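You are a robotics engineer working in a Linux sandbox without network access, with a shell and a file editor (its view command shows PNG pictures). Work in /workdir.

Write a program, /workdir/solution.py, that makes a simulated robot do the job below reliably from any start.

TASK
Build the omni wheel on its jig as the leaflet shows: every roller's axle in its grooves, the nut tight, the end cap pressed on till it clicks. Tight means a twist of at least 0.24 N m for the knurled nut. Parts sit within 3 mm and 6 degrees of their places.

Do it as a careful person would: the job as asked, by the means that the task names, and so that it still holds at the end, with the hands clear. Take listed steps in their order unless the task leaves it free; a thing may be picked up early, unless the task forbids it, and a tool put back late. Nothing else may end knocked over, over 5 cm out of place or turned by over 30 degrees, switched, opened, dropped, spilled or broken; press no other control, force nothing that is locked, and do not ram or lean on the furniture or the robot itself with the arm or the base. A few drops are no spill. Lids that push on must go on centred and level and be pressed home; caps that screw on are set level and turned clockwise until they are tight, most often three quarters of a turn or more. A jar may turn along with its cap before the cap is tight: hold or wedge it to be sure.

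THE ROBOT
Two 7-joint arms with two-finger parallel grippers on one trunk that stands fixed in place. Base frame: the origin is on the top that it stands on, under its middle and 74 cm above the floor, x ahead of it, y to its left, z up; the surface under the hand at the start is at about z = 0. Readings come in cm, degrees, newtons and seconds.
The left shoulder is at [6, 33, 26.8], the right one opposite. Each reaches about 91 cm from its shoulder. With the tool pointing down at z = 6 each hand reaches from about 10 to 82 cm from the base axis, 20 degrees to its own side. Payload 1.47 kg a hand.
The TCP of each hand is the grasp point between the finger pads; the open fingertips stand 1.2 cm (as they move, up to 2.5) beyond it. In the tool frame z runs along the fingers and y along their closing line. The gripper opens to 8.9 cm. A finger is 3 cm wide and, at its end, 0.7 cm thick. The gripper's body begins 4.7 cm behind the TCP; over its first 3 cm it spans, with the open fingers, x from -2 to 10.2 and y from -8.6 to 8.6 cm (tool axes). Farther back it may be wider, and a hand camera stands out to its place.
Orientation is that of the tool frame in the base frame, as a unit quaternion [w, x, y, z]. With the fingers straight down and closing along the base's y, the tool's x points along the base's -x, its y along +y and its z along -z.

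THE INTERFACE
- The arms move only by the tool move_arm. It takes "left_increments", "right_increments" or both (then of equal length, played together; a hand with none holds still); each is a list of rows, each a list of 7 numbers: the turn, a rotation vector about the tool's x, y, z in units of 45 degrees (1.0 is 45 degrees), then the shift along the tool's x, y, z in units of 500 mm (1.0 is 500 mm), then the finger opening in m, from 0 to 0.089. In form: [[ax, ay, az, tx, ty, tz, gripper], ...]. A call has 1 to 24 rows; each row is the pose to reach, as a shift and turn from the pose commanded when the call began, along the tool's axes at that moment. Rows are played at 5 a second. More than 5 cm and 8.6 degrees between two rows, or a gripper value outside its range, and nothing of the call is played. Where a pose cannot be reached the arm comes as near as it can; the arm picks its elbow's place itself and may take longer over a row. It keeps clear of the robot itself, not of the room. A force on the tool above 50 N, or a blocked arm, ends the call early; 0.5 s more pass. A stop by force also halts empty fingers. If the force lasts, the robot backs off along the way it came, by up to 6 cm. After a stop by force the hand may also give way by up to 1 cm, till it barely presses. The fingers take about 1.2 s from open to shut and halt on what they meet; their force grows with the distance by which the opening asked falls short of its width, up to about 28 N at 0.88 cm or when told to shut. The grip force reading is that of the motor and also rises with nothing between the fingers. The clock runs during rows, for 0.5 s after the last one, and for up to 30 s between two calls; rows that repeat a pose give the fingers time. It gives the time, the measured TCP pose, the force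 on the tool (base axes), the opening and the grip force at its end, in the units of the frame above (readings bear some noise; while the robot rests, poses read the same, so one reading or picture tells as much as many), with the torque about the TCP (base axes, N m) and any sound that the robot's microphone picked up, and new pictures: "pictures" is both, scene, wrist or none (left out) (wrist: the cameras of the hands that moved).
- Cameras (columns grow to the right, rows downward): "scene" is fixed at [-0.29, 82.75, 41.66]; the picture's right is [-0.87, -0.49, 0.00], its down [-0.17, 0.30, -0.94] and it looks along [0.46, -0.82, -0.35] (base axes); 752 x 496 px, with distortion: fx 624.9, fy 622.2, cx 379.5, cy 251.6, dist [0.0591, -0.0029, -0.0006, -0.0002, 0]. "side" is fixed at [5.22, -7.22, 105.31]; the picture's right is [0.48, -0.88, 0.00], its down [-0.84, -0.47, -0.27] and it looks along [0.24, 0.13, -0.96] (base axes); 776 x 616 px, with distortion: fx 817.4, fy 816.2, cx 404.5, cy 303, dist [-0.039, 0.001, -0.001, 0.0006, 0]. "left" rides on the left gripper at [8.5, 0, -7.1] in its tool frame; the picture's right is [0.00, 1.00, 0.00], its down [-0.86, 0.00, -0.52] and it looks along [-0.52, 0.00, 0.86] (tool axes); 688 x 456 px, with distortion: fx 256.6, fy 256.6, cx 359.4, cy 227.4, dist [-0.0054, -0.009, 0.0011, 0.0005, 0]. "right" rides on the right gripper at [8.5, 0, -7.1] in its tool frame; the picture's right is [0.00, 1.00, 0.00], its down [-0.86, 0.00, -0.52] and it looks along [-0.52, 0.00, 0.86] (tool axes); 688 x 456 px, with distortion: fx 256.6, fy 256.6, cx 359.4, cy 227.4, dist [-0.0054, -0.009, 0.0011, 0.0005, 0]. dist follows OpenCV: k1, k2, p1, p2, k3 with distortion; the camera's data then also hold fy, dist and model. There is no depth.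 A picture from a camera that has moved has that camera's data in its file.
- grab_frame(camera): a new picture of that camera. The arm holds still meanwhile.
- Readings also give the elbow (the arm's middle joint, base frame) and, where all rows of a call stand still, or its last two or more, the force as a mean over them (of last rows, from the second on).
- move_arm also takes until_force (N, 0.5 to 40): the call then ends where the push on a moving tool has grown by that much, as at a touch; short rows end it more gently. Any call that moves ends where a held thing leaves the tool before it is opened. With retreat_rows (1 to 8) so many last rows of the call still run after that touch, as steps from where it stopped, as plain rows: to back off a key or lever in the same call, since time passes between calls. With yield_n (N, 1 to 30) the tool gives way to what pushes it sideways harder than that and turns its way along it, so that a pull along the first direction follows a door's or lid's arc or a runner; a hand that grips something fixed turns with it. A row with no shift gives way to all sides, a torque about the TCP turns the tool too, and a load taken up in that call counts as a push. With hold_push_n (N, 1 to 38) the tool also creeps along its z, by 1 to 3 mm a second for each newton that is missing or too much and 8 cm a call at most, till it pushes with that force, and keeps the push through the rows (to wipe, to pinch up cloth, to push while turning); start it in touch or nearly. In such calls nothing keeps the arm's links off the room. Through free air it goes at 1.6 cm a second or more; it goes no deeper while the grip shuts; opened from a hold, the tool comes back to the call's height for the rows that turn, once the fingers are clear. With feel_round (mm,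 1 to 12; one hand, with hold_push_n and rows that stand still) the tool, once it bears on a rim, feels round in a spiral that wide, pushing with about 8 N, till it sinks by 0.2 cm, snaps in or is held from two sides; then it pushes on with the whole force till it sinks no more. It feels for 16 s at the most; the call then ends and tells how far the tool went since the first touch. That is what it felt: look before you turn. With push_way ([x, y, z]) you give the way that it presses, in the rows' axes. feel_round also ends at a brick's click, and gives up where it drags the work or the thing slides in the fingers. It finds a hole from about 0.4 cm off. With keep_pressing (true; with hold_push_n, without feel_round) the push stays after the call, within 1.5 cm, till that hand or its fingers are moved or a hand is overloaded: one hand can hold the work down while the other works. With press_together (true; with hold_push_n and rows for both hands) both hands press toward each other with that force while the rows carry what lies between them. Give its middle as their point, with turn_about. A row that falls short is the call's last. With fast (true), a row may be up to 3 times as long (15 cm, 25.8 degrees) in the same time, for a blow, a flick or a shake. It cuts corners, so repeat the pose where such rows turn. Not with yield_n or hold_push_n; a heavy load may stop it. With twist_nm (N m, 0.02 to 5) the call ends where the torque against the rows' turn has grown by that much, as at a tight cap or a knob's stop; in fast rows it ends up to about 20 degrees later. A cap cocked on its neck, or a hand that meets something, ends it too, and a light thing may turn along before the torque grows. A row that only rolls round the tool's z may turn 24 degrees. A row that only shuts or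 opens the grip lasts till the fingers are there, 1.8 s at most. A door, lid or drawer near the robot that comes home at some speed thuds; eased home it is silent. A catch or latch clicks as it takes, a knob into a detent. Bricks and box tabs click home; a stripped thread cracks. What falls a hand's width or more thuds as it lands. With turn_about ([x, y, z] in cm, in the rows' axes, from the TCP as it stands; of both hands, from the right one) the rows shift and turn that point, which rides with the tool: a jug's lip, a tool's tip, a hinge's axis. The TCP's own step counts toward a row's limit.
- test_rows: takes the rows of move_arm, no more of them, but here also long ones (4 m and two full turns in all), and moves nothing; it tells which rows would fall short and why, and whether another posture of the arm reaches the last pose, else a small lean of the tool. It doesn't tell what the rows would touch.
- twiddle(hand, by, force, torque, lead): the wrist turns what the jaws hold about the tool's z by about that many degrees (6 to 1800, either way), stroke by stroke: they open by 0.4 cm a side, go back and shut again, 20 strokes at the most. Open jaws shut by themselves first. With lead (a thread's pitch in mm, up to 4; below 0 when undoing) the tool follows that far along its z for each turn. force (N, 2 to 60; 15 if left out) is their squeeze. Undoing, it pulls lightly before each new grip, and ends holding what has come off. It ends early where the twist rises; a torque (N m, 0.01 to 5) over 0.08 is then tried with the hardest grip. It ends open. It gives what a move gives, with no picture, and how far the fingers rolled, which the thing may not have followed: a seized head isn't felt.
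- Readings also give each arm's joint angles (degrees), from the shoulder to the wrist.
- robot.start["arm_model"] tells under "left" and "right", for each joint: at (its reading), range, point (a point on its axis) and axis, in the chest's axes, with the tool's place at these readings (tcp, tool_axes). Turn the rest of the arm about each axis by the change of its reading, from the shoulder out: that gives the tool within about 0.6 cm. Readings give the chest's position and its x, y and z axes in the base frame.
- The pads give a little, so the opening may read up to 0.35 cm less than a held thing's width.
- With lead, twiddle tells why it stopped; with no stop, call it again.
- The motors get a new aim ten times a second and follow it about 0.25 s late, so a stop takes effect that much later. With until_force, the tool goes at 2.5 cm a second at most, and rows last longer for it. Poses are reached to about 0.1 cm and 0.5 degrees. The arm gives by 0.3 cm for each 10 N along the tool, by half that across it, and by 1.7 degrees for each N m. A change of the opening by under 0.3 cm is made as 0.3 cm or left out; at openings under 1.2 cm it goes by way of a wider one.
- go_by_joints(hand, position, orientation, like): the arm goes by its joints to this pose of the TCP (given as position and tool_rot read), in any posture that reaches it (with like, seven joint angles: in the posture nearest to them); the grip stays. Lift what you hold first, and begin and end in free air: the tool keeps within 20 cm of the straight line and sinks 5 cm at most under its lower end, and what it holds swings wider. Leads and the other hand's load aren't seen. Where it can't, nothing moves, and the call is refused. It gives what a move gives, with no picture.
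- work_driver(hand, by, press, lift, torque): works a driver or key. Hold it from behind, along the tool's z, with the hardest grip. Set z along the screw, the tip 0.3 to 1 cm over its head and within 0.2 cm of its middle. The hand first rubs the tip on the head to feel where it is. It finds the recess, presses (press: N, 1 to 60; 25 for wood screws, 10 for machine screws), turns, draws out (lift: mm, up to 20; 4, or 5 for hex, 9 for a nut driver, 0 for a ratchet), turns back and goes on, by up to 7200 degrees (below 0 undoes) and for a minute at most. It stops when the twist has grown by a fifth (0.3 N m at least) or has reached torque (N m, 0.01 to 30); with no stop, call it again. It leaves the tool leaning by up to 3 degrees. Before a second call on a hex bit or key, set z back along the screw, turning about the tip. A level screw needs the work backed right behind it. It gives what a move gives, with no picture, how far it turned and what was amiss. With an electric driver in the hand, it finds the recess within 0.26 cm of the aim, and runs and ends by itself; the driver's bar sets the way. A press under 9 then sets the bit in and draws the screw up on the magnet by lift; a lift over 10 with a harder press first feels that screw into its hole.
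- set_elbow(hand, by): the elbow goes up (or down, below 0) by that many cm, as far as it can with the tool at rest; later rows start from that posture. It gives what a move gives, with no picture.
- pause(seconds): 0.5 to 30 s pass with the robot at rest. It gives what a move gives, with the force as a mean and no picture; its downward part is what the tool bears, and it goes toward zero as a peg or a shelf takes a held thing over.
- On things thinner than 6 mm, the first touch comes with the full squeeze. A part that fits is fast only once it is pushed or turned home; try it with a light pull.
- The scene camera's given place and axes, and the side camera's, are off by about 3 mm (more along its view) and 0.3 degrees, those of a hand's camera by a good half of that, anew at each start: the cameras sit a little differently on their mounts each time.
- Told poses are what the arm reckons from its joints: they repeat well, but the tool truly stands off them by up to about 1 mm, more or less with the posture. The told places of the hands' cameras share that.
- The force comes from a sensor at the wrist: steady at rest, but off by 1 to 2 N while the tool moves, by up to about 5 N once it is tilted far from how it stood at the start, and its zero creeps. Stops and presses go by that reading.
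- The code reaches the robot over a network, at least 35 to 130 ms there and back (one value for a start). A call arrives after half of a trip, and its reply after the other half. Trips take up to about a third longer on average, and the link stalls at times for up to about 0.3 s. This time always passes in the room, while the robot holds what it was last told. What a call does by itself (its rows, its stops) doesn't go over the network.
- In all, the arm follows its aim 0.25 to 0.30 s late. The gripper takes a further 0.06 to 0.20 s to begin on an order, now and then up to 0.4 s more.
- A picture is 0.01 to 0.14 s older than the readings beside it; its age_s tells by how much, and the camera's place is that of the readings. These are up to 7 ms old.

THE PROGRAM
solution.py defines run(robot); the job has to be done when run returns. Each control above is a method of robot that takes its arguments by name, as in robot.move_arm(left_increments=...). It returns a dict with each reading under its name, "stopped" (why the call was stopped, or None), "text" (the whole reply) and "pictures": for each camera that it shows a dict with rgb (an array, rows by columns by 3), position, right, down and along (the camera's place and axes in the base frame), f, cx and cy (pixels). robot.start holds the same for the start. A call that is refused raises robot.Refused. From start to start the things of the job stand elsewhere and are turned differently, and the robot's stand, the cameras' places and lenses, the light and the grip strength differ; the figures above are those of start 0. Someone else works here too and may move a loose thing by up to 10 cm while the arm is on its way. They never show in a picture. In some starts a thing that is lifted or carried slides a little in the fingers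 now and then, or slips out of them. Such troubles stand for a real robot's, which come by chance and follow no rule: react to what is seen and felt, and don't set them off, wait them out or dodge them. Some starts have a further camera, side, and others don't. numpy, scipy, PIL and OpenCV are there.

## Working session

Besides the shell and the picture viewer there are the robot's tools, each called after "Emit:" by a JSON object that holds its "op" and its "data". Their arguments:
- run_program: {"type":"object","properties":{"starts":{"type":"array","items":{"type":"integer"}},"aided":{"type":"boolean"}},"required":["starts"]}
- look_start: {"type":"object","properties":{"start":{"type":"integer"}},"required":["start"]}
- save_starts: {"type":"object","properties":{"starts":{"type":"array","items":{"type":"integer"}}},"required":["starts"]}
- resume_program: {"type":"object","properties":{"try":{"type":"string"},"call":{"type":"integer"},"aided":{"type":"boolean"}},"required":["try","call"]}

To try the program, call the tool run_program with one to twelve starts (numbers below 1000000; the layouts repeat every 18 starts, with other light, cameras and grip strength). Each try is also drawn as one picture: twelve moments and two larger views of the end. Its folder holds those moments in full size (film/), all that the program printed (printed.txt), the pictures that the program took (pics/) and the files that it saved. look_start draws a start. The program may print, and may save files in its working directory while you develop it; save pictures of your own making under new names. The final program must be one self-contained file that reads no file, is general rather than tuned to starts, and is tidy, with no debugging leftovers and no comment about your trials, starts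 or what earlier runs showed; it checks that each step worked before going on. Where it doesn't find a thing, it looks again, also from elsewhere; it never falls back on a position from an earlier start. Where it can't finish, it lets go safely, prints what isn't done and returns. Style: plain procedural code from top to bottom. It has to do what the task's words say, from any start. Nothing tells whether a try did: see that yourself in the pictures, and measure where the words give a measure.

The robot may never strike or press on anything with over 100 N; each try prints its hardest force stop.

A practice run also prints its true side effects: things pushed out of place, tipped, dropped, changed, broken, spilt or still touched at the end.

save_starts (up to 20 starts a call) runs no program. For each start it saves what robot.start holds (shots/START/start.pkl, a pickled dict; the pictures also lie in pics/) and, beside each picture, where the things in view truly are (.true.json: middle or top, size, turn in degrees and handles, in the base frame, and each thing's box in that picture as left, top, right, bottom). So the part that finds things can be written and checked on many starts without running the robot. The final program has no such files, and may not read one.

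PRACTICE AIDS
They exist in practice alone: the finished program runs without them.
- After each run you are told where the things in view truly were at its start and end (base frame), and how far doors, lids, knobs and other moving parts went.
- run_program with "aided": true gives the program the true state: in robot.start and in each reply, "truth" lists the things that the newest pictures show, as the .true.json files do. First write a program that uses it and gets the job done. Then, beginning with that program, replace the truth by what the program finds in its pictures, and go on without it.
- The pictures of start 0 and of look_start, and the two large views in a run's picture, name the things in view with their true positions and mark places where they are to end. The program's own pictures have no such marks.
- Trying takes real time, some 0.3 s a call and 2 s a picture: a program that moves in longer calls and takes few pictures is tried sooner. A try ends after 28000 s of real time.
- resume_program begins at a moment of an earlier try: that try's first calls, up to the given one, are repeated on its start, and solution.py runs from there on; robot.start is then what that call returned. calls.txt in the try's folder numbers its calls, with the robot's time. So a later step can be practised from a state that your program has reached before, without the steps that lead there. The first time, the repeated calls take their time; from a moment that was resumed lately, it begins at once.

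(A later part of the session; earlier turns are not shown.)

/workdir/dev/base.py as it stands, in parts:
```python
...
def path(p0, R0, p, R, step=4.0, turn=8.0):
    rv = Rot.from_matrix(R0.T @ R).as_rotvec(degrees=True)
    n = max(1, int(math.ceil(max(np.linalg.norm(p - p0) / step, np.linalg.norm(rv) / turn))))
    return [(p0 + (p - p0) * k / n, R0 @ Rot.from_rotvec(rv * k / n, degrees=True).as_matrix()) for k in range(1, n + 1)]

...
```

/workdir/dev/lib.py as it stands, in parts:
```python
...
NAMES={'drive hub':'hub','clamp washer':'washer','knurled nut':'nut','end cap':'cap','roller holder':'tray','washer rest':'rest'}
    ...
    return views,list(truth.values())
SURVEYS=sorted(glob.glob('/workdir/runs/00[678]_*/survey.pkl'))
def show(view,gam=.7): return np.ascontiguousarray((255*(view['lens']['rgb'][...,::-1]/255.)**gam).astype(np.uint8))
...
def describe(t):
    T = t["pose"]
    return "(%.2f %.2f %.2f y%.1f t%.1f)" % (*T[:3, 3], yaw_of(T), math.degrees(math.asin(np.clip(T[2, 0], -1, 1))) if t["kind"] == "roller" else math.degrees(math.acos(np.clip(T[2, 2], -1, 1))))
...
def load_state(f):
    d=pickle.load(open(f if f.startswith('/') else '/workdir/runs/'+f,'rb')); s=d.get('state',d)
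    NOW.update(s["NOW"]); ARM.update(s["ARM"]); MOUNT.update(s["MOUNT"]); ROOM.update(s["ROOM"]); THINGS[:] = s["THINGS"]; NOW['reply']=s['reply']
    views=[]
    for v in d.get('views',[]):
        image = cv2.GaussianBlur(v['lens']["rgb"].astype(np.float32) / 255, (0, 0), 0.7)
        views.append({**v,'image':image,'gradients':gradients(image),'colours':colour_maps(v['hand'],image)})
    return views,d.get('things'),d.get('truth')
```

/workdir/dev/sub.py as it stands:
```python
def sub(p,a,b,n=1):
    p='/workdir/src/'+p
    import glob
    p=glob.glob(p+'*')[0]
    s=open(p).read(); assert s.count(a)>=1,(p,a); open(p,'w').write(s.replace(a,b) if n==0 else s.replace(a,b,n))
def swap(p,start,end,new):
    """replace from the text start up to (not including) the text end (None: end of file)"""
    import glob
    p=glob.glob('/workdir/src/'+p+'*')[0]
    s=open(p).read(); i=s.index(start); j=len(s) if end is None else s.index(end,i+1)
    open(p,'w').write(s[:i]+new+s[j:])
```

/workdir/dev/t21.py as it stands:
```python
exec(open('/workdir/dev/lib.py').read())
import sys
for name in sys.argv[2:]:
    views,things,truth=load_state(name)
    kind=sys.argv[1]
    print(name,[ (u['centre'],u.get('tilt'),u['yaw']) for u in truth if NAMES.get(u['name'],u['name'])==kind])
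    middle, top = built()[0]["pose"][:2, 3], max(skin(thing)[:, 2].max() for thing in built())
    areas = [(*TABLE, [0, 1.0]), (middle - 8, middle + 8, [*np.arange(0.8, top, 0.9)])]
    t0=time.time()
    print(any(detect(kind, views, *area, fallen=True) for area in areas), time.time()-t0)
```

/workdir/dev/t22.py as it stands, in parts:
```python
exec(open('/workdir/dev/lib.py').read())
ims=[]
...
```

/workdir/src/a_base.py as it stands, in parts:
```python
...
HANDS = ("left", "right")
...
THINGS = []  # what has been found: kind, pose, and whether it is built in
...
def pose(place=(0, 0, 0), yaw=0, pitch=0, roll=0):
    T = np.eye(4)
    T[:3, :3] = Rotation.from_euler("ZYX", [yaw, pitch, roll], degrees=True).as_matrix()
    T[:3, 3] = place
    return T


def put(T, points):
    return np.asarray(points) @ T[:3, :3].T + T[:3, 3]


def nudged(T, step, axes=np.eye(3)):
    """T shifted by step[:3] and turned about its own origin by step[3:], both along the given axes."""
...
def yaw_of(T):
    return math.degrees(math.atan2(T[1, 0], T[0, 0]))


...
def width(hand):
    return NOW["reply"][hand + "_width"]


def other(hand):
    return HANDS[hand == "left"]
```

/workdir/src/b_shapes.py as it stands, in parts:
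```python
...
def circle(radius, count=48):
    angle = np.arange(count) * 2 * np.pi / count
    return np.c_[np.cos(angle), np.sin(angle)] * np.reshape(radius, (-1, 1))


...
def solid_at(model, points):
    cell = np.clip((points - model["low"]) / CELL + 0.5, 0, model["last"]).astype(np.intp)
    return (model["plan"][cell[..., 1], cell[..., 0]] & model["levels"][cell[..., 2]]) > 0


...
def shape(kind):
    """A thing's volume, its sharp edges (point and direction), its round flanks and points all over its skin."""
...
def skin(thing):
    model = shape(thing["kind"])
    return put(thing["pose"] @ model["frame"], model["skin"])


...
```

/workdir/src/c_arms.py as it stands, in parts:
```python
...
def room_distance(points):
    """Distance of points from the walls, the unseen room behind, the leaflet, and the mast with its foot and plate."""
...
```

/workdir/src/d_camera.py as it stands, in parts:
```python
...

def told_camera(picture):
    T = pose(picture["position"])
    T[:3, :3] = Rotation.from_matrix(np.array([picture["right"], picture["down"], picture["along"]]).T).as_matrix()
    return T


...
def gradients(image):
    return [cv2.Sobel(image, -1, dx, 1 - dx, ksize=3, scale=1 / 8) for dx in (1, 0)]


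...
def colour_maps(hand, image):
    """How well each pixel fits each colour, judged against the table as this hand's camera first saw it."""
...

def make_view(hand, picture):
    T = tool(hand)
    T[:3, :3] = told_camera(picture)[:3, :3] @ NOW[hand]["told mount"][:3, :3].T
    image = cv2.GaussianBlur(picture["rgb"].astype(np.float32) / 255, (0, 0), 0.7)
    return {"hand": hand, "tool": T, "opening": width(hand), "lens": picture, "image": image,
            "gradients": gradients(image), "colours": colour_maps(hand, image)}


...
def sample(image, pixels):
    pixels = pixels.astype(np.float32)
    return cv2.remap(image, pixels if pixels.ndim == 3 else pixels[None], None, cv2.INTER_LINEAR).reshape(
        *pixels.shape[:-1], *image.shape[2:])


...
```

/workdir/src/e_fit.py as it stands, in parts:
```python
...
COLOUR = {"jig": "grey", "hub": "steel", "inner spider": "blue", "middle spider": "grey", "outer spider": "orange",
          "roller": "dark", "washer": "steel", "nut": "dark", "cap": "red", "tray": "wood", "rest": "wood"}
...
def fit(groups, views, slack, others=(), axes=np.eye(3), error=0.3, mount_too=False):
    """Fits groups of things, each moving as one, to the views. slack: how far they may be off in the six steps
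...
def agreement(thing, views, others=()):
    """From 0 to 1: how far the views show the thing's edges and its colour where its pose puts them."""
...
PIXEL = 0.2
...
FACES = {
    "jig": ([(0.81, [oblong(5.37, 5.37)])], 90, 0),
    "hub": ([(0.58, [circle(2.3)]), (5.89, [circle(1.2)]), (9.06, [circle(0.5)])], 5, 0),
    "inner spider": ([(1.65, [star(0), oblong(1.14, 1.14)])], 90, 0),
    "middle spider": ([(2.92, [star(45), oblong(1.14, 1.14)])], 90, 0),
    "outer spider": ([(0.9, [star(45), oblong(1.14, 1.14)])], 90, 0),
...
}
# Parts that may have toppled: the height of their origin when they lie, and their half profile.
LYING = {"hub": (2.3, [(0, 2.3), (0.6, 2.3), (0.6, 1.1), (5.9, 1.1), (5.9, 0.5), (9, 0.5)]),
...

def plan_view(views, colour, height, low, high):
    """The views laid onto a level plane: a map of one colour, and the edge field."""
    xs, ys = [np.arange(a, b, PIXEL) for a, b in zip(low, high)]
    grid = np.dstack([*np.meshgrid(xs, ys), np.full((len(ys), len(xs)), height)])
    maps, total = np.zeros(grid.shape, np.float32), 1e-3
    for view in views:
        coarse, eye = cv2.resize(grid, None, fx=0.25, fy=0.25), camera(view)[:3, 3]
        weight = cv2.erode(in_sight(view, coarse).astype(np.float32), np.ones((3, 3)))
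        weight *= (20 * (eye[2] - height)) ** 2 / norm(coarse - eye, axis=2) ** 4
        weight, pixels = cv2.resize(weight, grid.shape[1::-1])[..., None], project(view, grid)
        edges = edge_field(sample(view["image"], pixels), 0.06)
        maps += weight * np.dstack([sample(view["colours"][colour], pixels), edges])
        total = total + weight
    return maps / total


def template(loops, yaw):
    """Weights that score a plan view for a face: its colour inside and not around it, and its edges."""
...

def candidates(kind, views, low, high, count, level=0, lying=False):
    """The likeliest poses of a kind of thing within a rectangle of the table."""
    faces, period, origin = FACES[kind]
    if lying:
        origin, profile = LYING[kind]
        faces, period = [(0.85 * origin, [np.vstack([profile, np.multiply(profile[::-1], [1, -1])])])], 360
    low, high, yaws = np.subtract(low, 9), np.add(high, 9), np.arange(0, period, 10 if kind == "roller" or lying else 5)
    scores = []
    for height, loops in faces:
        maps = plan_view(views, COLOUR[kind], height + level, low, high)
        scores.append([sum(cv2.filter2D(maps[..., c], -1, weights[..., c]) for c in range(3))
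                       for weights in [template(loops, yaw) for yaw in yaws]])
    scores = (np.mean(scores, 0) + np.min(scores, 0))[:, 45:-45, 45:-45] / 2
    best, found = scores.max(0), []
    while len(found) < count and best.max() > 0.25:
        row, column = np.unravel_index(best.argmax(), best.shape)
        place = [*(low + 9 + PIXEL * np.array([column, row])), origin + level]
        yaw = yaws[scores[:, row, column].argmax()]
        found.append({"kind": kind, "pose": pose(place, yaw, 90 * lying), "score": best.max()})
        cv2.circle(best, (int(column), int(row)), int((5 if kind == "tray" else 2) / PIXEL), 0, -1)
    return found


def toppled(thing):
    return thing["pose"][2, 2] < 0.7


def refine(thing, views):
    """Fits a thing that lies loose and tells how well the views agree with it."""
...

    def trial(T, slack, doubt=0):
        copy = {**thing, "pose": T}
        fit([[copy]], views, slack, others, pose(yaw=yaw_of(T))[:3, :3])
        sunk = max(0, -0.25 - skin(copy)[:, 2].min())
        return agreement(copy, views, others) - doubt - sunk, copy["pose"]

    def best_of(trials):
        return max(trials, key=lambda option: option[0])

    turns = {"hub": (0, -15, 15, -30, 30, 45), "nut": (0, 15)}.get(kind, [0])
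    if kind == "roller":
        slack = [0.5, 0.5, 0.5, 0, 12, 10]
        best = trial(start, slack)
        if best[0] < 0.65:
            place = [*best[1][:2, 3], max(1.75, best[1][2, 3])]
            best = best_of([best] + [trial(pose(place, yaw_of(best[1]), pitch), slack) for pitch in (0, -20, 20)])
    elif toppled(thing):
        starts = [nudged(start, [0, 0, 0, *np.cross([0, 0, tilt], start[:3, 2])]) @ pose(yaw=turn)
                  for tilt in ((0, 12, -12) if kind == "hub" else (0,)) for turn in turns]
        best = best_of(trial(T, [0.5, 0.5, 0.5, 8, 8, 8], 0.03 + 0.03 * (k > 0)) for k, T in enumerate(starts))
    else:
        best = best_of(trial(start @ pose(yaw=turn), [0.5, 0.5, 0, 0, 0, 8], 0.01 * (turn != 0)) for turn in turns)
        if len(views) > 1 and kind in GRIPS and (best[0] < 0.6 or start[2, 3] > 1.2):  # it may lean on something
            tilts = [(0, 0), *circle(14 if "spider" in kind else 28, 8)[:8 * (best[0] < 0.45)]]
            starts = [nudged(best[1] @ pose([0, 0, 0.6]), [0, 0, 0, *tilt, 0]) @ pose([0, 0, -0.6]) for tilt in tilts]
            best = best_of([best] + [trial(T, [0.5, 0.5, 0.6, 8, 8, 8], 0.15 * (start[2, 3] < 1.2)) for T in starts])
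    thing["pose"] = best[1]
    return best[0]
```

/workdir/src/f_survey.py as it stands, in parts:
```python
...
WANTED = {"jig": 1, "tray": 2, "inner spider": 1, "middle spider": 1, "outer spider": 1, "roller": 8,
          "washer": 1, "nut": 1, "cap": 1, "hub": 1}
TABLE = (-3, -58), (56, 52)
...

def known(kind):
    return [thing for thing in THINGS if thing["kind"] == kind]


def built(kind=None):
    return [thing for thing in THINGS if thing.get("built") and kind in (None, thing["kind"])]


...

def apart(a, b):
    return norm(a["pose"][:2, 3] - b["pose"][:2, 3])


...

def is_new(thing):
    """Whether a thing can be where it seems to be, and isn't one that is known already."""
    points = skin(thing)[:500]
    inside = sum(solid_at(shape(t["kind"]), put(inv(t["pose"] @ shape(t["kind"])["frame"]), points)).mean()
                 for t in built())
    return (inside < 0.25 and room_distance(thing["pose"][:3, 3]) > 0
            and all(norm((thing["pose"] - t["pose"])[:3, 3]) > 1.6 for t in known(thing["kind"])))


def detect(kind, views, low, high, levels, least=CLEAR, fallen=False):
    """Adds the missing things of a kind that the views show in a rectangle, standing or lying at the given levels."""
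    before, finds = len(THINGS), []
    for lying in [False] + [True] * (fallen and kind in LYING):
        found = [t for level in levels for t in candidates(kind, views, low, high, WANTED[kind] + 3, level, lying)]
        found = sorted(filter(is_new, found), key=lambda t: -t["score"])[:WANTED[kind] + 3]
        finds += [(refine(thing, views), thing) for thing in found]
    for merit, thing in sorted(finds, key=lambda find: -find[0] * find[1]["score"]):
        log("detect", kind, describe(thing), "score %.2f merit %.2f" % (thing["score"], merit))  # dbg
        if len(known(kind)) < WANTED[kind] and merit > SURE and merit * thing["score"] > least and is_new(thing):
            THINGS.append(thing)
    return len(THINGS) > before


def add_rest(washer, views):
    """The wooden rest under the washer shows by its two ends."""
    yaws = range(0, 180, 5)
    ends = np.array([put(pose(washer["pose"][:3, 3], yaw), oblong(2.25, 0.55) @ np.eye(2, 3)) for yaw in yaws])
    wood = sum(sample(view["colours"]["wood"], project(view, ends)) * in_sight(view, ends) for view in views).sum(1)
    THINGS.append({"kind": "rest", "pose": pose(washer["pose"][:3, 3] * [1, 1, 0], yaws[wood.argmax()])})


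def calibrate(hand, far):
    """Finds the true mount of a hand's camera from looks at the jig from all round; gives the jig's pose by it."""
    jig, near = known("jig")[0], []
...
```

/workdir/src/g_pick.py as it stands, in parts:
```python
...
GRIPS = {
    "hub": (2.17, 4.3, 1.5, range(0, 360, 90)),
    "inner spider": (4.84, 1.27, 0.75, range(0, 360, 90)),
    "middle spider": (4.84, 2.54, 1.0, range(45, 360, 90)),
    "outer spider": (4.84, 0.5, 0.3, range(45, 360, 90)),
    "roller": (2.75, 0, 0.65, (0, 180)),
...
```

View /workdir/pics/a.png

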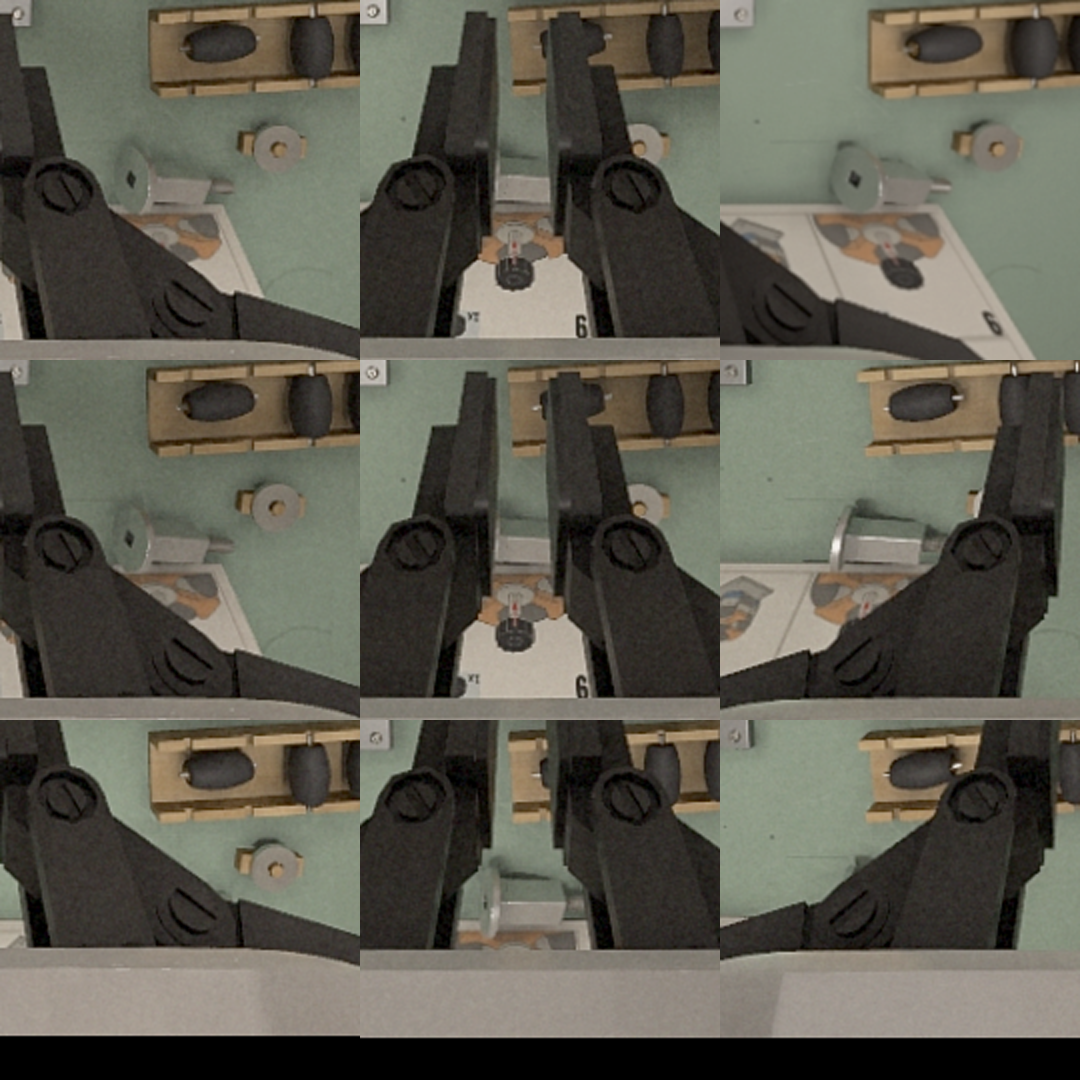

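```bash
cd /workdir && for r in 212 218 220; do echo == $r; grep -v "aim \|turn in seat" runs/040_start$r/log.txt | grep -B5 -A6 "LOST" | grep -v "merit 0.[0-2]\|plan " | cut -c1-170; done; python3 dev/ev.py '040_*' | grep -v "stopped in row 4 (left hand): it sank\|stopped in row 4 (right hand): it sank\|repeats: {}" | cut -c1-150
```

```text
== 212
[439 t755 r1043]   spot [34. -8.  0.] cost 9
[440 t758 r1047]       NOTE posture go_by_joints right [ -7.2 -67.4  45.4 163.5  19.   61.7  55. ] gap -0.2 asked [  22.  -10.    4.  134.   29.   68. -123.]
[440 t758 r1047]       go_by_joints stopped=stopped (right hand): the held thing left the tool; the commanded pose is now the measured one | heard: thud | stopped (right 
[440 t758 r1047] go over: making room right 18 18
[445 t762 r1050]   spot [34. -8.  0.] cost 7
[445 t762 r1050] LOST outer spider (30.75 -23.95 21.02 y-42.4 t152.2)
[451 t777 r1066] detect outer spider (30.58 -24.18 0.00 y86.4 t0.0) score 1.63 merit 0.86
[451 t777 r1066] detect outer spider (30.58 -24.18 0.02 y86.5 t0.3) score 1.23 merit 0.70
[457 t788 r1076]   wheel [-0.   -0.05  0.  ] top [-0.01 -0.06  0.06] | true-est [ 0.02 -0.03 -0.03] dyaw -0.0 tilt 0
[457 t788 r1076]   placed [-0.05  0.01 -0.01  0.    1.53  0.46] merit 0.60 | true-est [-0.04  0.01  0.02] dyaw -0.5 tilt 22
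--
[480 t822 r1106] go over: making room left 17 0
[484 t830 r1112] pick (30.58 -24.18 0.00 y86.4 t0.0) -> (30.58 -24.18 0.00 y86.3 t0.0) merit 0.88 | true-est [ 0.02 -0.02  0.06] dyaw -0.3 tilt 0
[487 t835 r1116] gripped F [0.4, -0.8, -0.8] M [0.11, 0.06, 0.0] w 4.75 27.5 [-0.03  0.    0.05  0.1  -0.05 -0.25]
[488 t836 r1117]       move_arm stopped=stopped in row 3 (left hand): the held thing left the tool; the commanded pose is now the measured one | stopped in row 3 (left ha
[489 t838 r1118] LOST outer spider (30.57 -24.24 19.99 y131.1 t179.9)
[496 t856 r1137] detect outer spider (30.59 -24.12 0.00 y86.1 t0.0) score 1.63 merit 0.86
[496 t856 r1137] detect outer spider (30.59 -24.12 0.03 y86.1 t0.0) score 1.24 merit 0.71
[503 t871 r1149]   wheel [ 0.02  0.   -0.  ] top [ 0.01  0.   -0.15] | true-est [ 0.02 -0.04 -0.03] dyaw 0.1 tilt 0
[503 t871 r1149]   placed [ 0.    0.    0.05  0.   -3.92  0.86] merit 0.56 | true-est [-0.02 -0.04 -0.04] dyaw -0.8 tilt 22
== 218
[145 t303 r467] travel: detour left [  39.8  -48.5  -27.5  133.8  -20.1   91.3 -159.5]
[146 t305 r469] go over: making room left 25 0
[146 t305 r469] checkpoint step2
[153 t316 r487] LOST inner spider (15.94 -10.92 0.00 y57.9 t0.0)
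[153 t316 r505] detect inner spider (10.00 -9.89 0.21 y60.5 t0.5) score 1.04 merit 0.41
[161 t344 r546] detect inner spider (9.86 -9.78 -0.00 y60.6 t0.0) score 1.56 merit 0.73
[161 t344 r546] detect inner spider (9.85 -9.78 -0.01 y60.6 t0.2) score 1.31 merit 0.58
--
[164 t368 r567] checkpoint step2
[167 t375 r574] pick (9.86 -9.78 -0.00 y60.6 t0.0) -> (9.81 -9.79 0.00 y60.6 t0.0) merit 0.82 | true-est [-0.01 -0.01 -0.03] dyaw 0.4 tilt 0
[170 t381 r577] gripped F [0.4, 0.5, 1.0] M [-0.01, 0.11, -0.02] w 4.79 27.6 [ 0.01 -0.02  0.03  0.11 -0.03 -0.07]
[172 t383 r579]       move_arm stopped=stopped in row 1 (left hand): the held thing left the tool; the commanded pose is now the measured one | stopped in row 1 (left han
[172 t383 r579] LOST inner spider (9.80 -9.80 6.59 y-29.4 t180.0)
[180 t400 r615] detect inner spider (9.57 -9.78 -0.00 y60.9 t0.0) score 1.55 merit 0.73
[180 t400 r615] detect inner spider (9.55 -9.79 -0.04 y60.9 t0.2) score 1.28 merit 0.58
[180 t400 r615] checkpoint step2
--
[324 t659 r893] checkpoint step7
[328 t666 r901] pick (40.49 -9.48 0.00 y0.0 t0.0) -> (40.50 -9.47 0.00 y-0.0 t0.0) merit 0.81 | true-est [-0.   -0.03  0.04] dyaw 0.0 tilt 0
[331 t671 r905] gripped F [-0.6, -0.3, 0.6] M [0.04, -0.1, 0.01] w 4.79 28.8 [ 0.01 -0.03  0.04 -0.   -0.   -0.03]
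[333 t673 r907]       move_arm stopped=stopped in row 1 (right hand): the held thing left the tool; the commanded pose is now the measured one | stopped in row 1 (right h
[333 t673 r907] LOST middle spider (40.52 -9.49 7.50 y-45.0 t179.9)
[342 t695 r945] detect middle spider (41.07 -9.63 0.00 y1.3 t0.0) score 1.26 merit 0.67
[342 t695 r945] detect middle spider (41.03 -9.60 0.10 y1.4 t0.5) score 1.18 merit 0.53
[348 t714 r957]   wheel [ 0.01 -0.02 -0.  ] top [ 0.01 -0.02 -0.13] | true-est [ 0.03 -0.02 -0.03] dyaw 0.4 tilt 0
[348 t714 r957]   placed [ 0.01 -0.01  0.08  0.   -0.18  0.71] merit 0.72 | true-est [ 0.01 -0.07 -0.03] dyaw -0.4 tilt 177
== 220
[97 t198 r387] checkpoint aside
[105 t213 r403] pick (33.53 -5.23 1.44 y21.9 t5.3) -> (33.47 -5.21 1.43 y21.4 t4.6) merit 0.63 | true-est [ 0.13  0.01 -0.03] dyaw -12.4 tilt 69
[108 t219 r407] gripped F [0.4, 0.5, 0.1] M [-0.11, 0.03, -0.04] w 2.75 27.6 [-0.   -0.02 -0.01 -0.12 -0.09  0.02]
[110 t221 r410]       move_arm stopped=stopped in row 5 (left hand): the held thing left the tool; the commanded pose is now the measured one | stopped in row 5 (left han
[110 t221 r410] LOST roller (32.37 -3.40 17.19 y-158.6 t-4.8)
[118 t235 r428] detect roller (33.00 -2.05 1.36 y11.4 t6.1) score 1.56 merit 0.75
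[118 t235 r428] detect roller (8.84 16.19 1.24 y34.7 t2.6) score 1.40 merit 0.69
[118 t235 r428] detect roller (33.00 -2.05 1.37 y11.4 t6.1) score 1.23 merit 0.76
== 040_start212
428 travel: detour left [42.6 10.2 6.5 107.4 0.7 84.3 -88.1]
440 NOTE posture go_by_joints right [-7.2 -67.4 45.4 163.5 19. 61.7 55.] gap -0.2 asked [22. -10. 4. 134. 29. 68. -123.]
440 go_by_joints stopped=stopped (right hand): the held thing left the tool; the commanded pose is now the measured one | heard: thud | stopped (right
445 LOST outer spider (30.75 -23.95 21.02 y-42.4 t152.2)
478 placed [-0.05 -0.01 -0.03 0. -5.85 0.35] merit 0.53 | true-est [-0.04 -0.06 0.04] dyaw -0.4 tilt 20
488 move_arm stopped=stopped in row 3 (left hand): the held thing left the tool; the commanded pose is now the measured one
489 LOST outer spider (30.57 -24.24 19.99 y131.1 t179.9)
503 placed [0. 0. 0.05 0. -3.92 0.86] merit 0.56 | true-est [-0.02 -0.04 -0.04] dyaw -0.8 tilt 22
622 placed [0. -0.02 0.02 -0.63 0.2 25.47] merit 0.69 | true-est [0.02 -0. -0.02] dyaw 30.3 tilt 0
   repeats: {'travel:detourleft[]': 2}
== 040_start213
64 set down [0.04 0. 0.29 -0.11 -0.06 0.2] F [-0.1, 0.3, 0.4] M [-0.05, -0.01, 0.0] w 2.74
114 wiggle to 0.19 F [-3.8, 1.2, 3.6] M [0.02, 0.03, -0.12] w 2.20
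122 placed [-0.05 0.02 0.04 0.27 0.23 3.98] merit 0.65 | true-est [-0.04 -0.05 -0.07] dyaw -1.1 tilt 0
131 pick (18.12 -17.22 -0.00 y14.2 t0.0) -> (18.13 -17.46 -0.00 y13.4 t0.0) merit 0.03 | true-est [-6.13 1.96 -0.02] dyaw 2.6 tilt 0
131 LOST inner spider (18.13 -17.46 -0.00 y13.4 t0.0)
196 NOTE not reached [0.12 -0.07 1.11 -0.15 -0.84 -0.05] F [-1.0, 0.2, 0.5] M [-0.02, -0.16, 0.02] w 4.32
438 set down [-0.04 0. 0.62 0.01 -0. -0.1] F [-0.2, -0.2, 0.1] M [-0.09, 0.0, -0.02] w 4.00
514 feel to -0.40 F [-1.7, -5.2, 9.2] M [-0.32, 0.15, 0.01] w 3.13
== 040_start214
533 placed [0.03 0.02 0.02 -0.07 -0.27 18.67] merit 0.77 | true-est [0.08 -0. -0.02] dyaw -0.3 tilt 0
== 040_start215
61 move_arm stopped=stopped in row 5 (right hand): the held thing left the tool; the commanded pose is now the measured one
61 LOST roller (39.01 -5.05 7.78 y0.3 t0.0)
102 move_arm stopped=stopped in row 4 (left hand): the held thing left the tool; the commanded pose is now the measured one
102 LOST hub (41.03 14.80 19.88 y33.7 t180.0)
== 040_start216
493 placed [-0.04 0. -0.03 -0.04 1.09 17.88] merit 0.61 | true-est [-0.04 -0.04 0.03] dyaw 0.2 tilt 0
== 040_start217
520 placed [0.05 0.01 0.08 0.26 0.33 19.38] merit 0.72 | true-est [0.01 -0.02 -0.08] dyaw -30.3 tilt 0
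== 040_start218
140 NOTE bad grip
144 travel: detour left [71.3 -1.8 5.8 123.8 0.2 57.9 -136.8]
153 pick (16.04 -11.04 0.00 y56.4 t0.0) -> (15.94 -10.92 0.00 y57.9 t0.0) merit 0.02 | true-est [-6.14 1.12 -0.03] dyaw 3.1 tilt 0
153 LOST inner spider (15.94 -10.92 0.00 y57.9 t0.0)
172 move_arm stopped=stopped in row 1 (left hand): the held thing left the tool; the commanded pose is now the measured one
172 LOST inner spider (9.80 -9.80 6.59 y-29.4 t180.0)
180 travel: detour right [20.5 -17.7 -1. 123.8 8.6 98.4 -160.8]
333 move_arm stopped=stopped in row 1 (right hand): the held thing left the tool; the commanded pose is now the measured one
333 LOST middle spider (40.52 -9.49 7.50 y-45.0 t179.9)
608 placed [0.01 -0.01 0. 0.16 -0.02 17.25] merit 0.72 | true-est [0.04 -0.01 -0.] dyaw 0.1 tilt 0
   repeats: {'travel:detourleft[]': 4, 'travel:detourright[]': 2}
== 040_start219
116 wiggle to 1.29 F [-4.2, -0.2, 2.6] M [0.03, 0.26, 0.01] w 2.21
119 feel to -0.03 F [-0.9, 3.6, 2.8] M [0.07, -0.01, -0.03] w 2.21
365 move_arm stopped=None | right hand out of reach, approached as far as the arm can: row 5 (row 5: the arm is stretched; short by 1.8 cm and 0.0 deg
504 placed [-0.02 -0. -0.01 0.11 -0.02 19.39] merit 0.65 | true-est [0.01 -0.01 0.01] dyaw 0.3 tilt 0
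== 040_start220
96 NOTE not reached [0.01 0.11 0.34 -0.16 0.01 -0.05] F [-0.5, 0.3, 0.8] M [-0.05, -0.01, -0.03] w 3.59
110 move_arm stopped=stopped in row 5 (left hand): the held thing left the tool; the commanded pose is now the measured one
110 LOST roller (32.37 -3.40 17.19 y-158.6 t-4.8)
559 placed [0.04 -0. -0.01 0.27 -0.96 19.89] merit 0.68 | true-est [0.1 -0.08 0.01] dyaw 0.5 tilt 0
== 040_start221
381 pick (11.97 22.83 1.27 y77.8 t2.3) -> (12.32 22.71 2.35 y99.3 t32.1) merit 0.00 | true-est [-7.22 -7.01 -0.95] dyaw -30.3 tilt 126
381 LOST roller (12.32 22.71 2.35 y99.3 t32.1)
514 placed [0. 0.01 0. 0.53 0.87 21.21] merit 0.66 | true-est [-0.02 0. -0.] dyaw 30.2 tilt 0
== 040_start222
99 grip [0.21 -0.01 0. 0.77 3.94 -0.1] merit 0.69 0 | true-est [-0.01 0.16 -0.] dyaw -0.3 tilt 0
== 040_start223
203 pick (41.02 13.09 1.44 y171.8 t0.9) -> (40.74 13.05 1.34 y168.1 t4.4) merit 0.00 | true-est [4.46 -9.65 0.06] dyaw 8.9 tilt 13
203 LOST roller (40.74 13.05 1.34 y168.1 t4.4)
537 placed [-0.02 -0.04 -0.02 -0.59 -0.02 16.48] merit 0.59 | true-est [0. -0.1 0.02] dyaw 30.1 tilt 0
```

```bash
cd /workdir && ls runs/*/d*_search.pkl | wc -l && du -sh runs && df -h /workdir | tail -1 && python3 - <<'E'
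exec(open('dev/sub.py').read())
sub('d_', '''    return {"hand": hand, "tool": T, "opening": width(hand), "lens": picture, "image": image,
            "gradients": gradients(image), "colours": colour_maps(hand, image)}
''', '''    return {"hand": hand, "tool": T, "opening": width(hand), "lens": picture, "image": packed(image),
            "gradients": [packed(slope) for slope in gradients(image)],
            "colours": {name: packed(share) for name, share in colour_maps(hand, image).items()}}
''')
sub('d_', '''def make_view(hand, picture):''', '''def packed(image):
    return np.round(image * FULL).astype(np.int16)


def make_view(hand, picture):''')
sub('d_', '''def told_camera(picture):''', '''FULL = np.float32(16384)  # stands for 1 in the 16-bit images that a view keeps


def told_camera(picture):''')
sub('d_', '''    return cv2.remap(image, pixels if pixels.ndim == 3 else pixels[None], None, cv2.INTER_LINEAR).reshape(
        *pixels.shape[:-1], *image.shape[2:])
''', '''    values = cv2.remap(image, pixels if pixels.ndim == 3 else pixels[None], None, cv2.INTER_LINEAR)
    return values.reshape(*pixels.shape[:-1], *image.shape[2:]) / FULL
''')
s=open('dev/lib.py').read()
s=s.replace("""views.append({**v,'image':image,'gradients':gradients(image),'colours':colour_maps(v['hand'],image)})""","""views.append({**v,'image':packed(image),'gradients':[packed(g) for g in gradients(image)],'colours':{k:packed(c) for k,c in colour_maps(v['hand'],image).items()}})""")
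open('dev/lib.py','w').write(s)
E
python3 dev/t21.py nut 038_start145/d562_search.pkl | head -8; python3 - <<'E'
import numpy as np
print((np.zeros(3,np.int16)/np.float32(3)).dtype, np.__version__)
E
```

```text
184
13G	runs
/dev/vda        252G   15G   68G  18% /
038_start145/d562_search.pkl [([30.3, 3.1, 9.8], 35, -116.0)]
detect nut (34.81 2.27 -0.00 y10.5 t0.0) score 0.99 merit 0.30
detect nut (34.04 2.09 1.00 y2.9 t0.0) score 0.94 merit 0.17
detect nut (26.22 -3.06 1.15 y7.1 t28.1) score 0.67 merit 0.21
detect nut (35.20 1.40 1.70 y146.3 t90.0) score 0.97 merit 0.12
detect nut (-0.16 -57.27 1.61 y-83.8 t85.2) score 0.89 merit 0.05
detect nut (29.90 2.91 9.09 y-6.4 t34.2) score 1.08 merit 0.50
detect nut (29.86 3.10 9.24 y11.1 t33.2) score 1.04 merit 0.35
float32 2.3.5
```

```bash
cd /workdir && cat > dev/t23.py <<'E'
# offline test of the search's detection: t23.py kinds 'glob' [part n]
exec(open('/workdir/dev/lib.py').read())
import sys,re
kinds=sys.argv[1].split(','); files=sorted(f for g in sys.argv[2].split(',') for f in glob.glob('/workdir/runs/'+g+'_search.pkl'))
verbose=os.environ.get('V'); LOG=[]
def log(*a): LOG.append(a); verbose and print('     ',*a)
if len(sys.argv)>3: files=files[int(sys.argv[3])::int(sys.argv[4])]
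MID={'hub': 4.53, 'inner spider': .825, 'middle spider': 1.46, 'outer spider': .44, 'washer': .2, 'nut': .7, 'cap': .8, 'roller': 0}
for f in files:
    st=pickle.load(open(f,'rb'))['state']
    miss=[k for k in GRIPS if sum(t['kind']==k for t in st['THINGS'])<WANTED[k] and (k in kinds or kinds==['all'])]
    if not miss: continue
    views,_,truth=load_state(f)
    if not views: continue
    sib=sorted(glob.glob(os.path.dirname(f)+'/d*.pkl')); i=sib.index(f)
    kind=miss[0]; tr=[]
    for g in sib[i:i+5]:
        tr+=[u for u in pickle.load(open(g,'rb'))['truth'] if NAMES.get(u['name'],u['name'])==kind]
        if tr and kind!='roller': break
    t0=time.time(); n=len(THINGS); LOG.clear()
    ok=find_in(kind,views,len(views)>3)
    res=[]
    for t in THINGS[n:]:
        c=put(t['pose'],[0,0,MID[kind]]); u=min(tr,key=lambda u:norm(c-u['centre'])) if tr else None
        res.append((describe(t),u and round(norm(c-u['centre']),1),u and u.get('tilt')))
    top=[a for a in LOG if a[0]=='detect'][:1]
    print(f[14:-11],kind,len(views),'OK ' if ok else 'MISS',res or (tr[:1] and (tr[0]['centre'],tr[0].get('tilt'))),top and top[0][3],'%.0fs'%(time.time()-t0),flush=True)
E
cat >> dev/lib.py <<'E'
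if 'find_in' not in globals():
  def find_in(kind,views,wide):
    middle, top = built()[0]["pose"][:2, 3], max(skin(thing)[:, 2].max() for thing in built())
    areas = [(*TABLE, [0, 1.0]), (middle - 8, middle + 8, [*np.arange(0.8, top, 0.9)])]
    return any(detect(kind, views, *area, fallen=True) for area in areas)
E
(OMP_NUM_THREADS=1 python3 dev/t23.py hub '0[234]*/d*' 0 2 > /tmp/h0.txt 2>&1 &  OMP_NUM_THREADS=1 python3 dev/t23.py hub '0[234]*/d*' 1 2 > /tmp/h1.txt 2>&1; wait); sort /tmp/h0.txt /tmp/h1.txt
```

```text
027_start46/d163 hub 6 OK  [('(32.59 -16.43 2.24 y-18.0 t78.9)', np.float64(0.1), 79)] score 1.06 merit 0.61 19s
028_start43/d160 hub 6 OK  [('(39.72 0.21 0.00 y-11.3 t0.0)', np.float64(0.0), 0)] score 1.00 merit 0.76 20s
033_start62/d070 hub 3 OK  [('(42.08 0.30 2.49 y4.6 t102.9)', np.float64(0.1), 102)] score 1.13 merit 0.63 17s
033_start62/d105 hub 3 OK  [('(37.86 -2.65 0.00 y7.3 t0.0)', np.float64(0.1), 0)] score 0.98 merit 0.78 17s
036_start111/d105 hub 3 OK  [('(35.17 12.70 2.31 y113.7 t101.8)', np.float64(0.2), 102)] score 1.18 merit 0.62 21s
037_start122/d103 hub 3 OK  [('(44.34 17.85 -0.00 y-10.9 t0.0)', np.float64(0.1), 0)] score 0.88 merit 0.68 17s
037_start128/d102 hub 3 OK  [('(8.85 13.32 -0.00 y-26.7 t0.0)', np.float64(0.1), 0)] score 0.97 merit 0.70 20s
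038_start141/d103 hub 3 OK  [('(38.01 10.57 -0.00 y13.9 t0.0)', np.float64(0.2), 0)] score 1.10 merit 0.70 17s
038_start141/d125 hub 3 OK  [('(34.25 2.71 2.24 y87.0 t101.8)', np.float64(0.2), 102)] score 1.15 merit 0.60 15s
038_start141/d192 hub 3 OK  [('(33.34 -6.55 2.13 y11.7 t101.0)', np.float64(0.3), 102)] score 1.14 merit 0.60 20s
038_start144/d113 hub 3 OK  [('(46.19 7.61 2.54 y9.2 t87.2)', np.float64(1.5), 102)] score 1.00 merit 0.51 20s
038_start144/d134 hub 6 MISS ([46.9, 3.9, 1.5], 102) score 0.92 merit 0.43 44s
038_start144/d148 hub 6 MISS ([46.9, 3.9, 1.5], 102) score 0.97 merit 0.34 39s
038_start144/d162 hub 6 OK  [('(45.21 7.96 2.36 y150.2 t100.0)', np.float64(0.1), 102)] score 0.93 merit 0.62 25s
038_start144/d198 hub 6 MISS ([47.3, 3.2, 1.5], 102) score 0.90 merit 0.42 45s
038_start144/d212 hub 6 MISS ([47.3, 3.2, 1.5], 102) score 0.90 merit 0.37 42s
038_start144/d226 hub 6 OK  [('(46.53 7.38 2.45 y33.1 t96.1)', np.float64(0.7), 102)] score 0.87 merit 0.66 24s
038_start144/d241 hub 3 OK  [('(46.87 7.16 3.43 y50.2 t109.0)', np.float64(0.7), 102)] score 1.01 merit 0.50 20s
038_start144/d256 hub 3 OK  [('(47.38 7.33 2.05 y-157.0 t83.2)', np.float64(1.4), 102)] score 1.03 merit 0.48 20s
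038_start147/d112 hub 3 OK  [('(33.83 7.86 1.00 y3.4 t0.0)', np.float64(0.2), 0)] score 0.98 merit 0.77 17s
040_start215/d109 hub 3 MISS ([46.5, 22.7, 1.5], 102) score 0.97 merit 0.37 37s
040_start215/d123 hub 6 MISS ([46.5, 22.7, 1.5], 102) score 0.94 merit 0.40 43s
040_start215/d137 hub 6 MISS ([46.5, 22.7, 1.5], 102) score 1.00 merit 0.35 38s
040_start215/d151 hub 6 MISS ([46.5, 22.7, 1.5], 102) score 0.94 merit 0.44 39s
```

```bash
cd /workdir && python3 - <<'E'
exec(open('dev/sub.py').read())
swap('e_', '# Parts that may have toppled', '\n\ndef plan_view', '''# Parts that may have toppled: the height of their origin and the tilt of their axis when they lie, their half profile.
LYING = {"hub": (2.25, 101.6, [(0, 2.3), (0.6, 2.3), (0.6, 1.2), (5.8, 1.2), (5.8, 0.5), (8.9, 0.5)]),
         "nut": (1.7, 90, [(0, 1.7), (1.4, 1.7)]), "cap": (1.09, 90, [(0, 1.09), (1.5, 1.09)])}
''')
swap('e_', 'def candidates(', 'def toppled', '''def is_new(thing):
    """Whether a thing can be where it seems to be, and isn't one that is known already."""
    points = skin(thing)[:500]
    inside = sum(solid_at(shape(t["kind"]), put(inv(t["pose"] @ shape(t["kind"])["frame"]), points)).mean()
                 for t in built())
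    return (inside < 0.25 and room_distance(points).min() > -1.5
            and all(norm((thing["pose"] - t["pose"])[:3, 3]) > 1.6 for t in known(thing["kind"])))


def candidates(kind, views, low, high, count, level=0, lying=False):
    """The likeliest poses of a new thing of a kind within a rectangle of the table."""
    (faces, period, origin), tilt = FACES[kind], 0
    if lying:
        origin, tilt, profile = LYING[kind]
        faces, period = [(0.8 * origin, [np.vstack([profile, np.multiply(profile[::-1], [1, -1])])])], 360
    low, high, yaws = np.subtract(low, 9), np.add(high, 9), np.arange(0, period, 10 if kind == "roller" or lying else 5)
    scores = []
    for height, loops in faces:
        maps = plan_view(views, COLOUR[kind], height + level, low, high)
        scores.append(np.array([sum(cv2.filter2D(maps[..., c], -1, weights[..., c]) for c in range(3))[45:-45, 45:-45]
                                for weights in [template(loops, yaw) for yaw in yaws]]))
    scores = (np.mean(scores, 0) + np.min(scores, 0)) / 2
    best, found = scores.max(0), []
    while len(found) < count and best.max() > 0.25:
        row, column = np.unravel_index(best.argmax(), best.shape)
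        place = [*(low + 9 + PIXEL * np.array([column, row])), origin + level]
        thing = {"kind": kind, "pose": pose(place, yaws[scores[:, row, column].argmax()], tilt), "score": best.max()}
        found += [thing] * is_new(thing)
        cv2.circle(best, (int(column), int(row)), int((5 if kind == "tray" else 2) / PIXEL), 0, -1)
    return found


''')
swap('f_', 'def is_new', 'def detect', '')
swap('f_', '        found = [t for level', '    for merit, thing in sorted', '''        found = [t for level in levels for t in candidates(kind, views, low, high, WANTED[kind] + 3, level, lying)]
        finds += [(refine(t, views), t) for t in sorted(found, key=lambda t: -t["score"])[:WANTED[kind] + 4]]
''')
swap('f_', 'def known(kind)', 'def apart', '')
sub('a_', '''def other(hand):
    return HANDS[hand == "left"]
''', '''def other(hand):
    return HANDS[hand == "left"]


def known(kind):
    return [thing for thing in THINGS if thing["kind"] == kind]


def built(kind=None):
    return [thing for thing in THINGS if thing.get("built") and kind in (None, thing["kind"])]


def loose(kind=None):
    return [thing for thing in THINGS if not thing.get("built") and thing["kind"] in ([kind] if kind else GRIPS)]
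''')
swap('e_', '    def trial(T, slack', '    def best_of', '''    def trial(T, slack, doubt=0):
        copy, heading = {**thing, "pose": T}, yaw_of(T @ pose(pitch=-90 * toppled(thing)))
        fit([[copy]], views, slack, others, pose(yaw=heading)[:3, :3])
        sunk = max(0, -0.25 - skin(copy)[:, 2].min())
        return agreement(copy, views, others) - doubt - sunk, copy["pose"]

''')
swap('e_', '        starts = [nudged(start, [0, 0, 0, *np.cross', '    else:\n        best = best_of(trial(start @', '''        best = best_of(trial(start @ pose(yaw=turn), [0.5, 0.5, 0.05, 8, 0.5, 8], 0.01 * (turn != 0)) for turn in turns)
        if best[0] < 0.55:  # it may lie on something
            starts = [nudged(start, [0, 0, 0, *np.cross([0, 0, tilt], start[:3, 2])]) @ pose(yaw=turn)
                      for tilt in ((0, -20) if kind == "hub" else (0,)) for turn in turns]
            best = best_of([best] + [trial(T, [0.5, 0.5, 0.5, 8, 8, 8], 0.1) for T in starts])
''')
E
grep -n "def toppled" -A3 src/e_fit.py; (OMP_NUM_THREADS=1 python3 dev/t23.py hub '0[234]*/d*' 0 2 > /tmp/h0.txt 2>&1 &  OMP_NUM_THREADS=1 python3 dev/t23.py hub '0[234]*/d*' 1 2 > /tmp/h1.txt 2>&1; wait); sort /tmp/h0.txt /tmp/h1.txt
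```

```text
182:def toppled(thing):
183-    return thing["pose"][2, 2] < 0.7
184-
185-
    ok=find_in(kind,views,len(views)>3)
    ok=find_in(kind,views,len(views)>3)
  File "/workdir/dev/t23.py", line 21, in <module>
  File "/workdir/dev/t23.py", line 21, in <module>
  File "<string>", line 177, in candidates
  File "<string>", line 177, in candidates
  File "<string>", line 39, in detect
  File "<string>", line 39, in detect
  File "<string>", line 44, in <genexpr>
  File "<string>", line 44, in <genexpr>
  File "<string>", line 44, in find_in
  File "<string>", line 44, in find_in
Traceback (most recent call last):
Traceback (most recent call last):
TypeError: can't multiply sequence by non-int of type 'numpy.bool'
TypeError: can't multiply sequence by non-int of type 'numpy.bool'
```

```bash
cd /workdir && python3 - <<'E'
exec(open('dev/sub.py').read())
sub('e_','''        found += [thing] * is_new(thing)
''','''        if is_new(thing):
            found.append(thing)
''')
E
(OMP_NUM_THREADS=1 python3 dev/t23.py hub '0[234]*/d*' 0 2 > /tmp/h0.txt 2>&1 &  OMP_NUM_THREADS=1 python3 dev/t23.py hub '0[234]*/d*' 1 2 > /tmp/h1.txt 2>&1; wait); sort /tmp/h0.txt /tmp/h1.txt
```

```text
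027_start46/d163 hub 6 OK  [('(32.61 -16.44 2.24 y136.7 t78.6)', np.float64(0.1), 79)] score 1.05 merit 0.55 20s
028_start43/d160 hub 6 OK  [('(39.72 0.21 0.00 y-11.3 t0.0)', np.float64(0.0), 0)] score 1.00 merit 0.76 18s
033_start62/d070 hub 3 OK  [('(42.11 0.28 2.33 y-0.3 t101.3)', np.float64(0.1), 102)] score 1.07 merit 0.68 17s
033_start62/d105 hub 3 OK  [('(37.86 -2.65 0.00 y7.3 t0.0)', np.float64(0.1), 0)] score 0.98 merit 0.78 14s
036_start111/d105 hub 3 OK  [('(35.18 12.70 2.25 y113.6 t101.5)', np.float64(0.2), 102)] score 1.21 merit 0.70 11s
037_start122/d103 hub 3 OK  [('(44.34 17.85 -0.00 y-10.9 t0.0)', np.float64(0.1), 0)] score 0.88 merit 0.68 11s
037_start128/d102 hub 3 OK  [('(8.85 13.32 -0.00 y-26.7 t0.0)', np.float64(0.1), 0)] score 0.97 merit 0.70 11s
038_start141/d103 hub 3 OK  [('(38.01 10.57 -0.00 y13.9 t0.0)', np.float64(0.2), 0)] score 1.10 merit 0.70 11s
038_start141/d125 hub 3 OK  [('(34.26 2.70 2.25 y81.5 t101.7)', np.float64(0.2), 102)] score 1.14 merit 0.65 12s
038_start141/d192 hub 3 OK  [('(33.36 -6.57 2.22 y5.7 t101.7)', np.float64(0.2), 102)] score 1.10 merit 0.66 12s
038_start144/d113 hub 3 OK  [('(45.98 8.03 2.26 y58.0 t101.7)', np.float64(0.7), 102)] score 0.99 merit 0.49 13s
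038_start144/d134 hub 6 MISS ([46.9, 3.9, 1.5], 102) score 0.91 merit 0.47 26s
038_start144/d148 hub 6 MISS ([46.9, 3.9, 1.5], 102) score 0.85 merit 0.36 24s
038_start144/d162 hub 6 MISS ([46.9, 3.9, 1.5], 102) score 0.93 merit 0.50 26s
038_start144/d198 hub 6 MISS ([47.3, 3.2, 1.5], 102) score 0.89 merit 0.47 24s
038_start144/d212 hub 6 MISS ([47.3, 3.2, 1.5], 102) score 0.83 merit 0.41 24s
038_start144/d226 hub 6 OK  [('(46.58 7.42 3.23 y31.3 t101.3)', np.float64(1.1), 102)] score 0.91 merit 0.62 12s
038_start144/d241 hub 3 OK  [('(46.84 7.33 3.26 y36.5 t101.4)', np.float64(0.9), 102)] score 1.01 merit 0.51 12s
038_start144/d256 hub 3 MISS ([47.3, 3.2, 1.5], 102) score 1.01 merit 0.47 23s
038_start147/d112 hub 3 OK  [('(33.83 7.86 1.00 y3.4 t0.0)', np.float64(0.2), 0)] score 0.98 merit 0.77 10s
040_start215/d109 hub 3 MISS ([46.5, 22.7, 1.5], 102) score 0.92 merit 0.51 23s
040_start215/d123 hub 6 MISS ([46.5, 22.7, 1.5], 102) score 0.85 merit 0.43 28s
040_start215/d137 hub 6 MISS ([46.5, 22.7, 1.5], 102) score 0.90 merit 0.40 35s
040_start215/d151 hub 6 MISS ([46.5, 22.7, 1.5], 102) score 0.91 merit 0.44 34s
```

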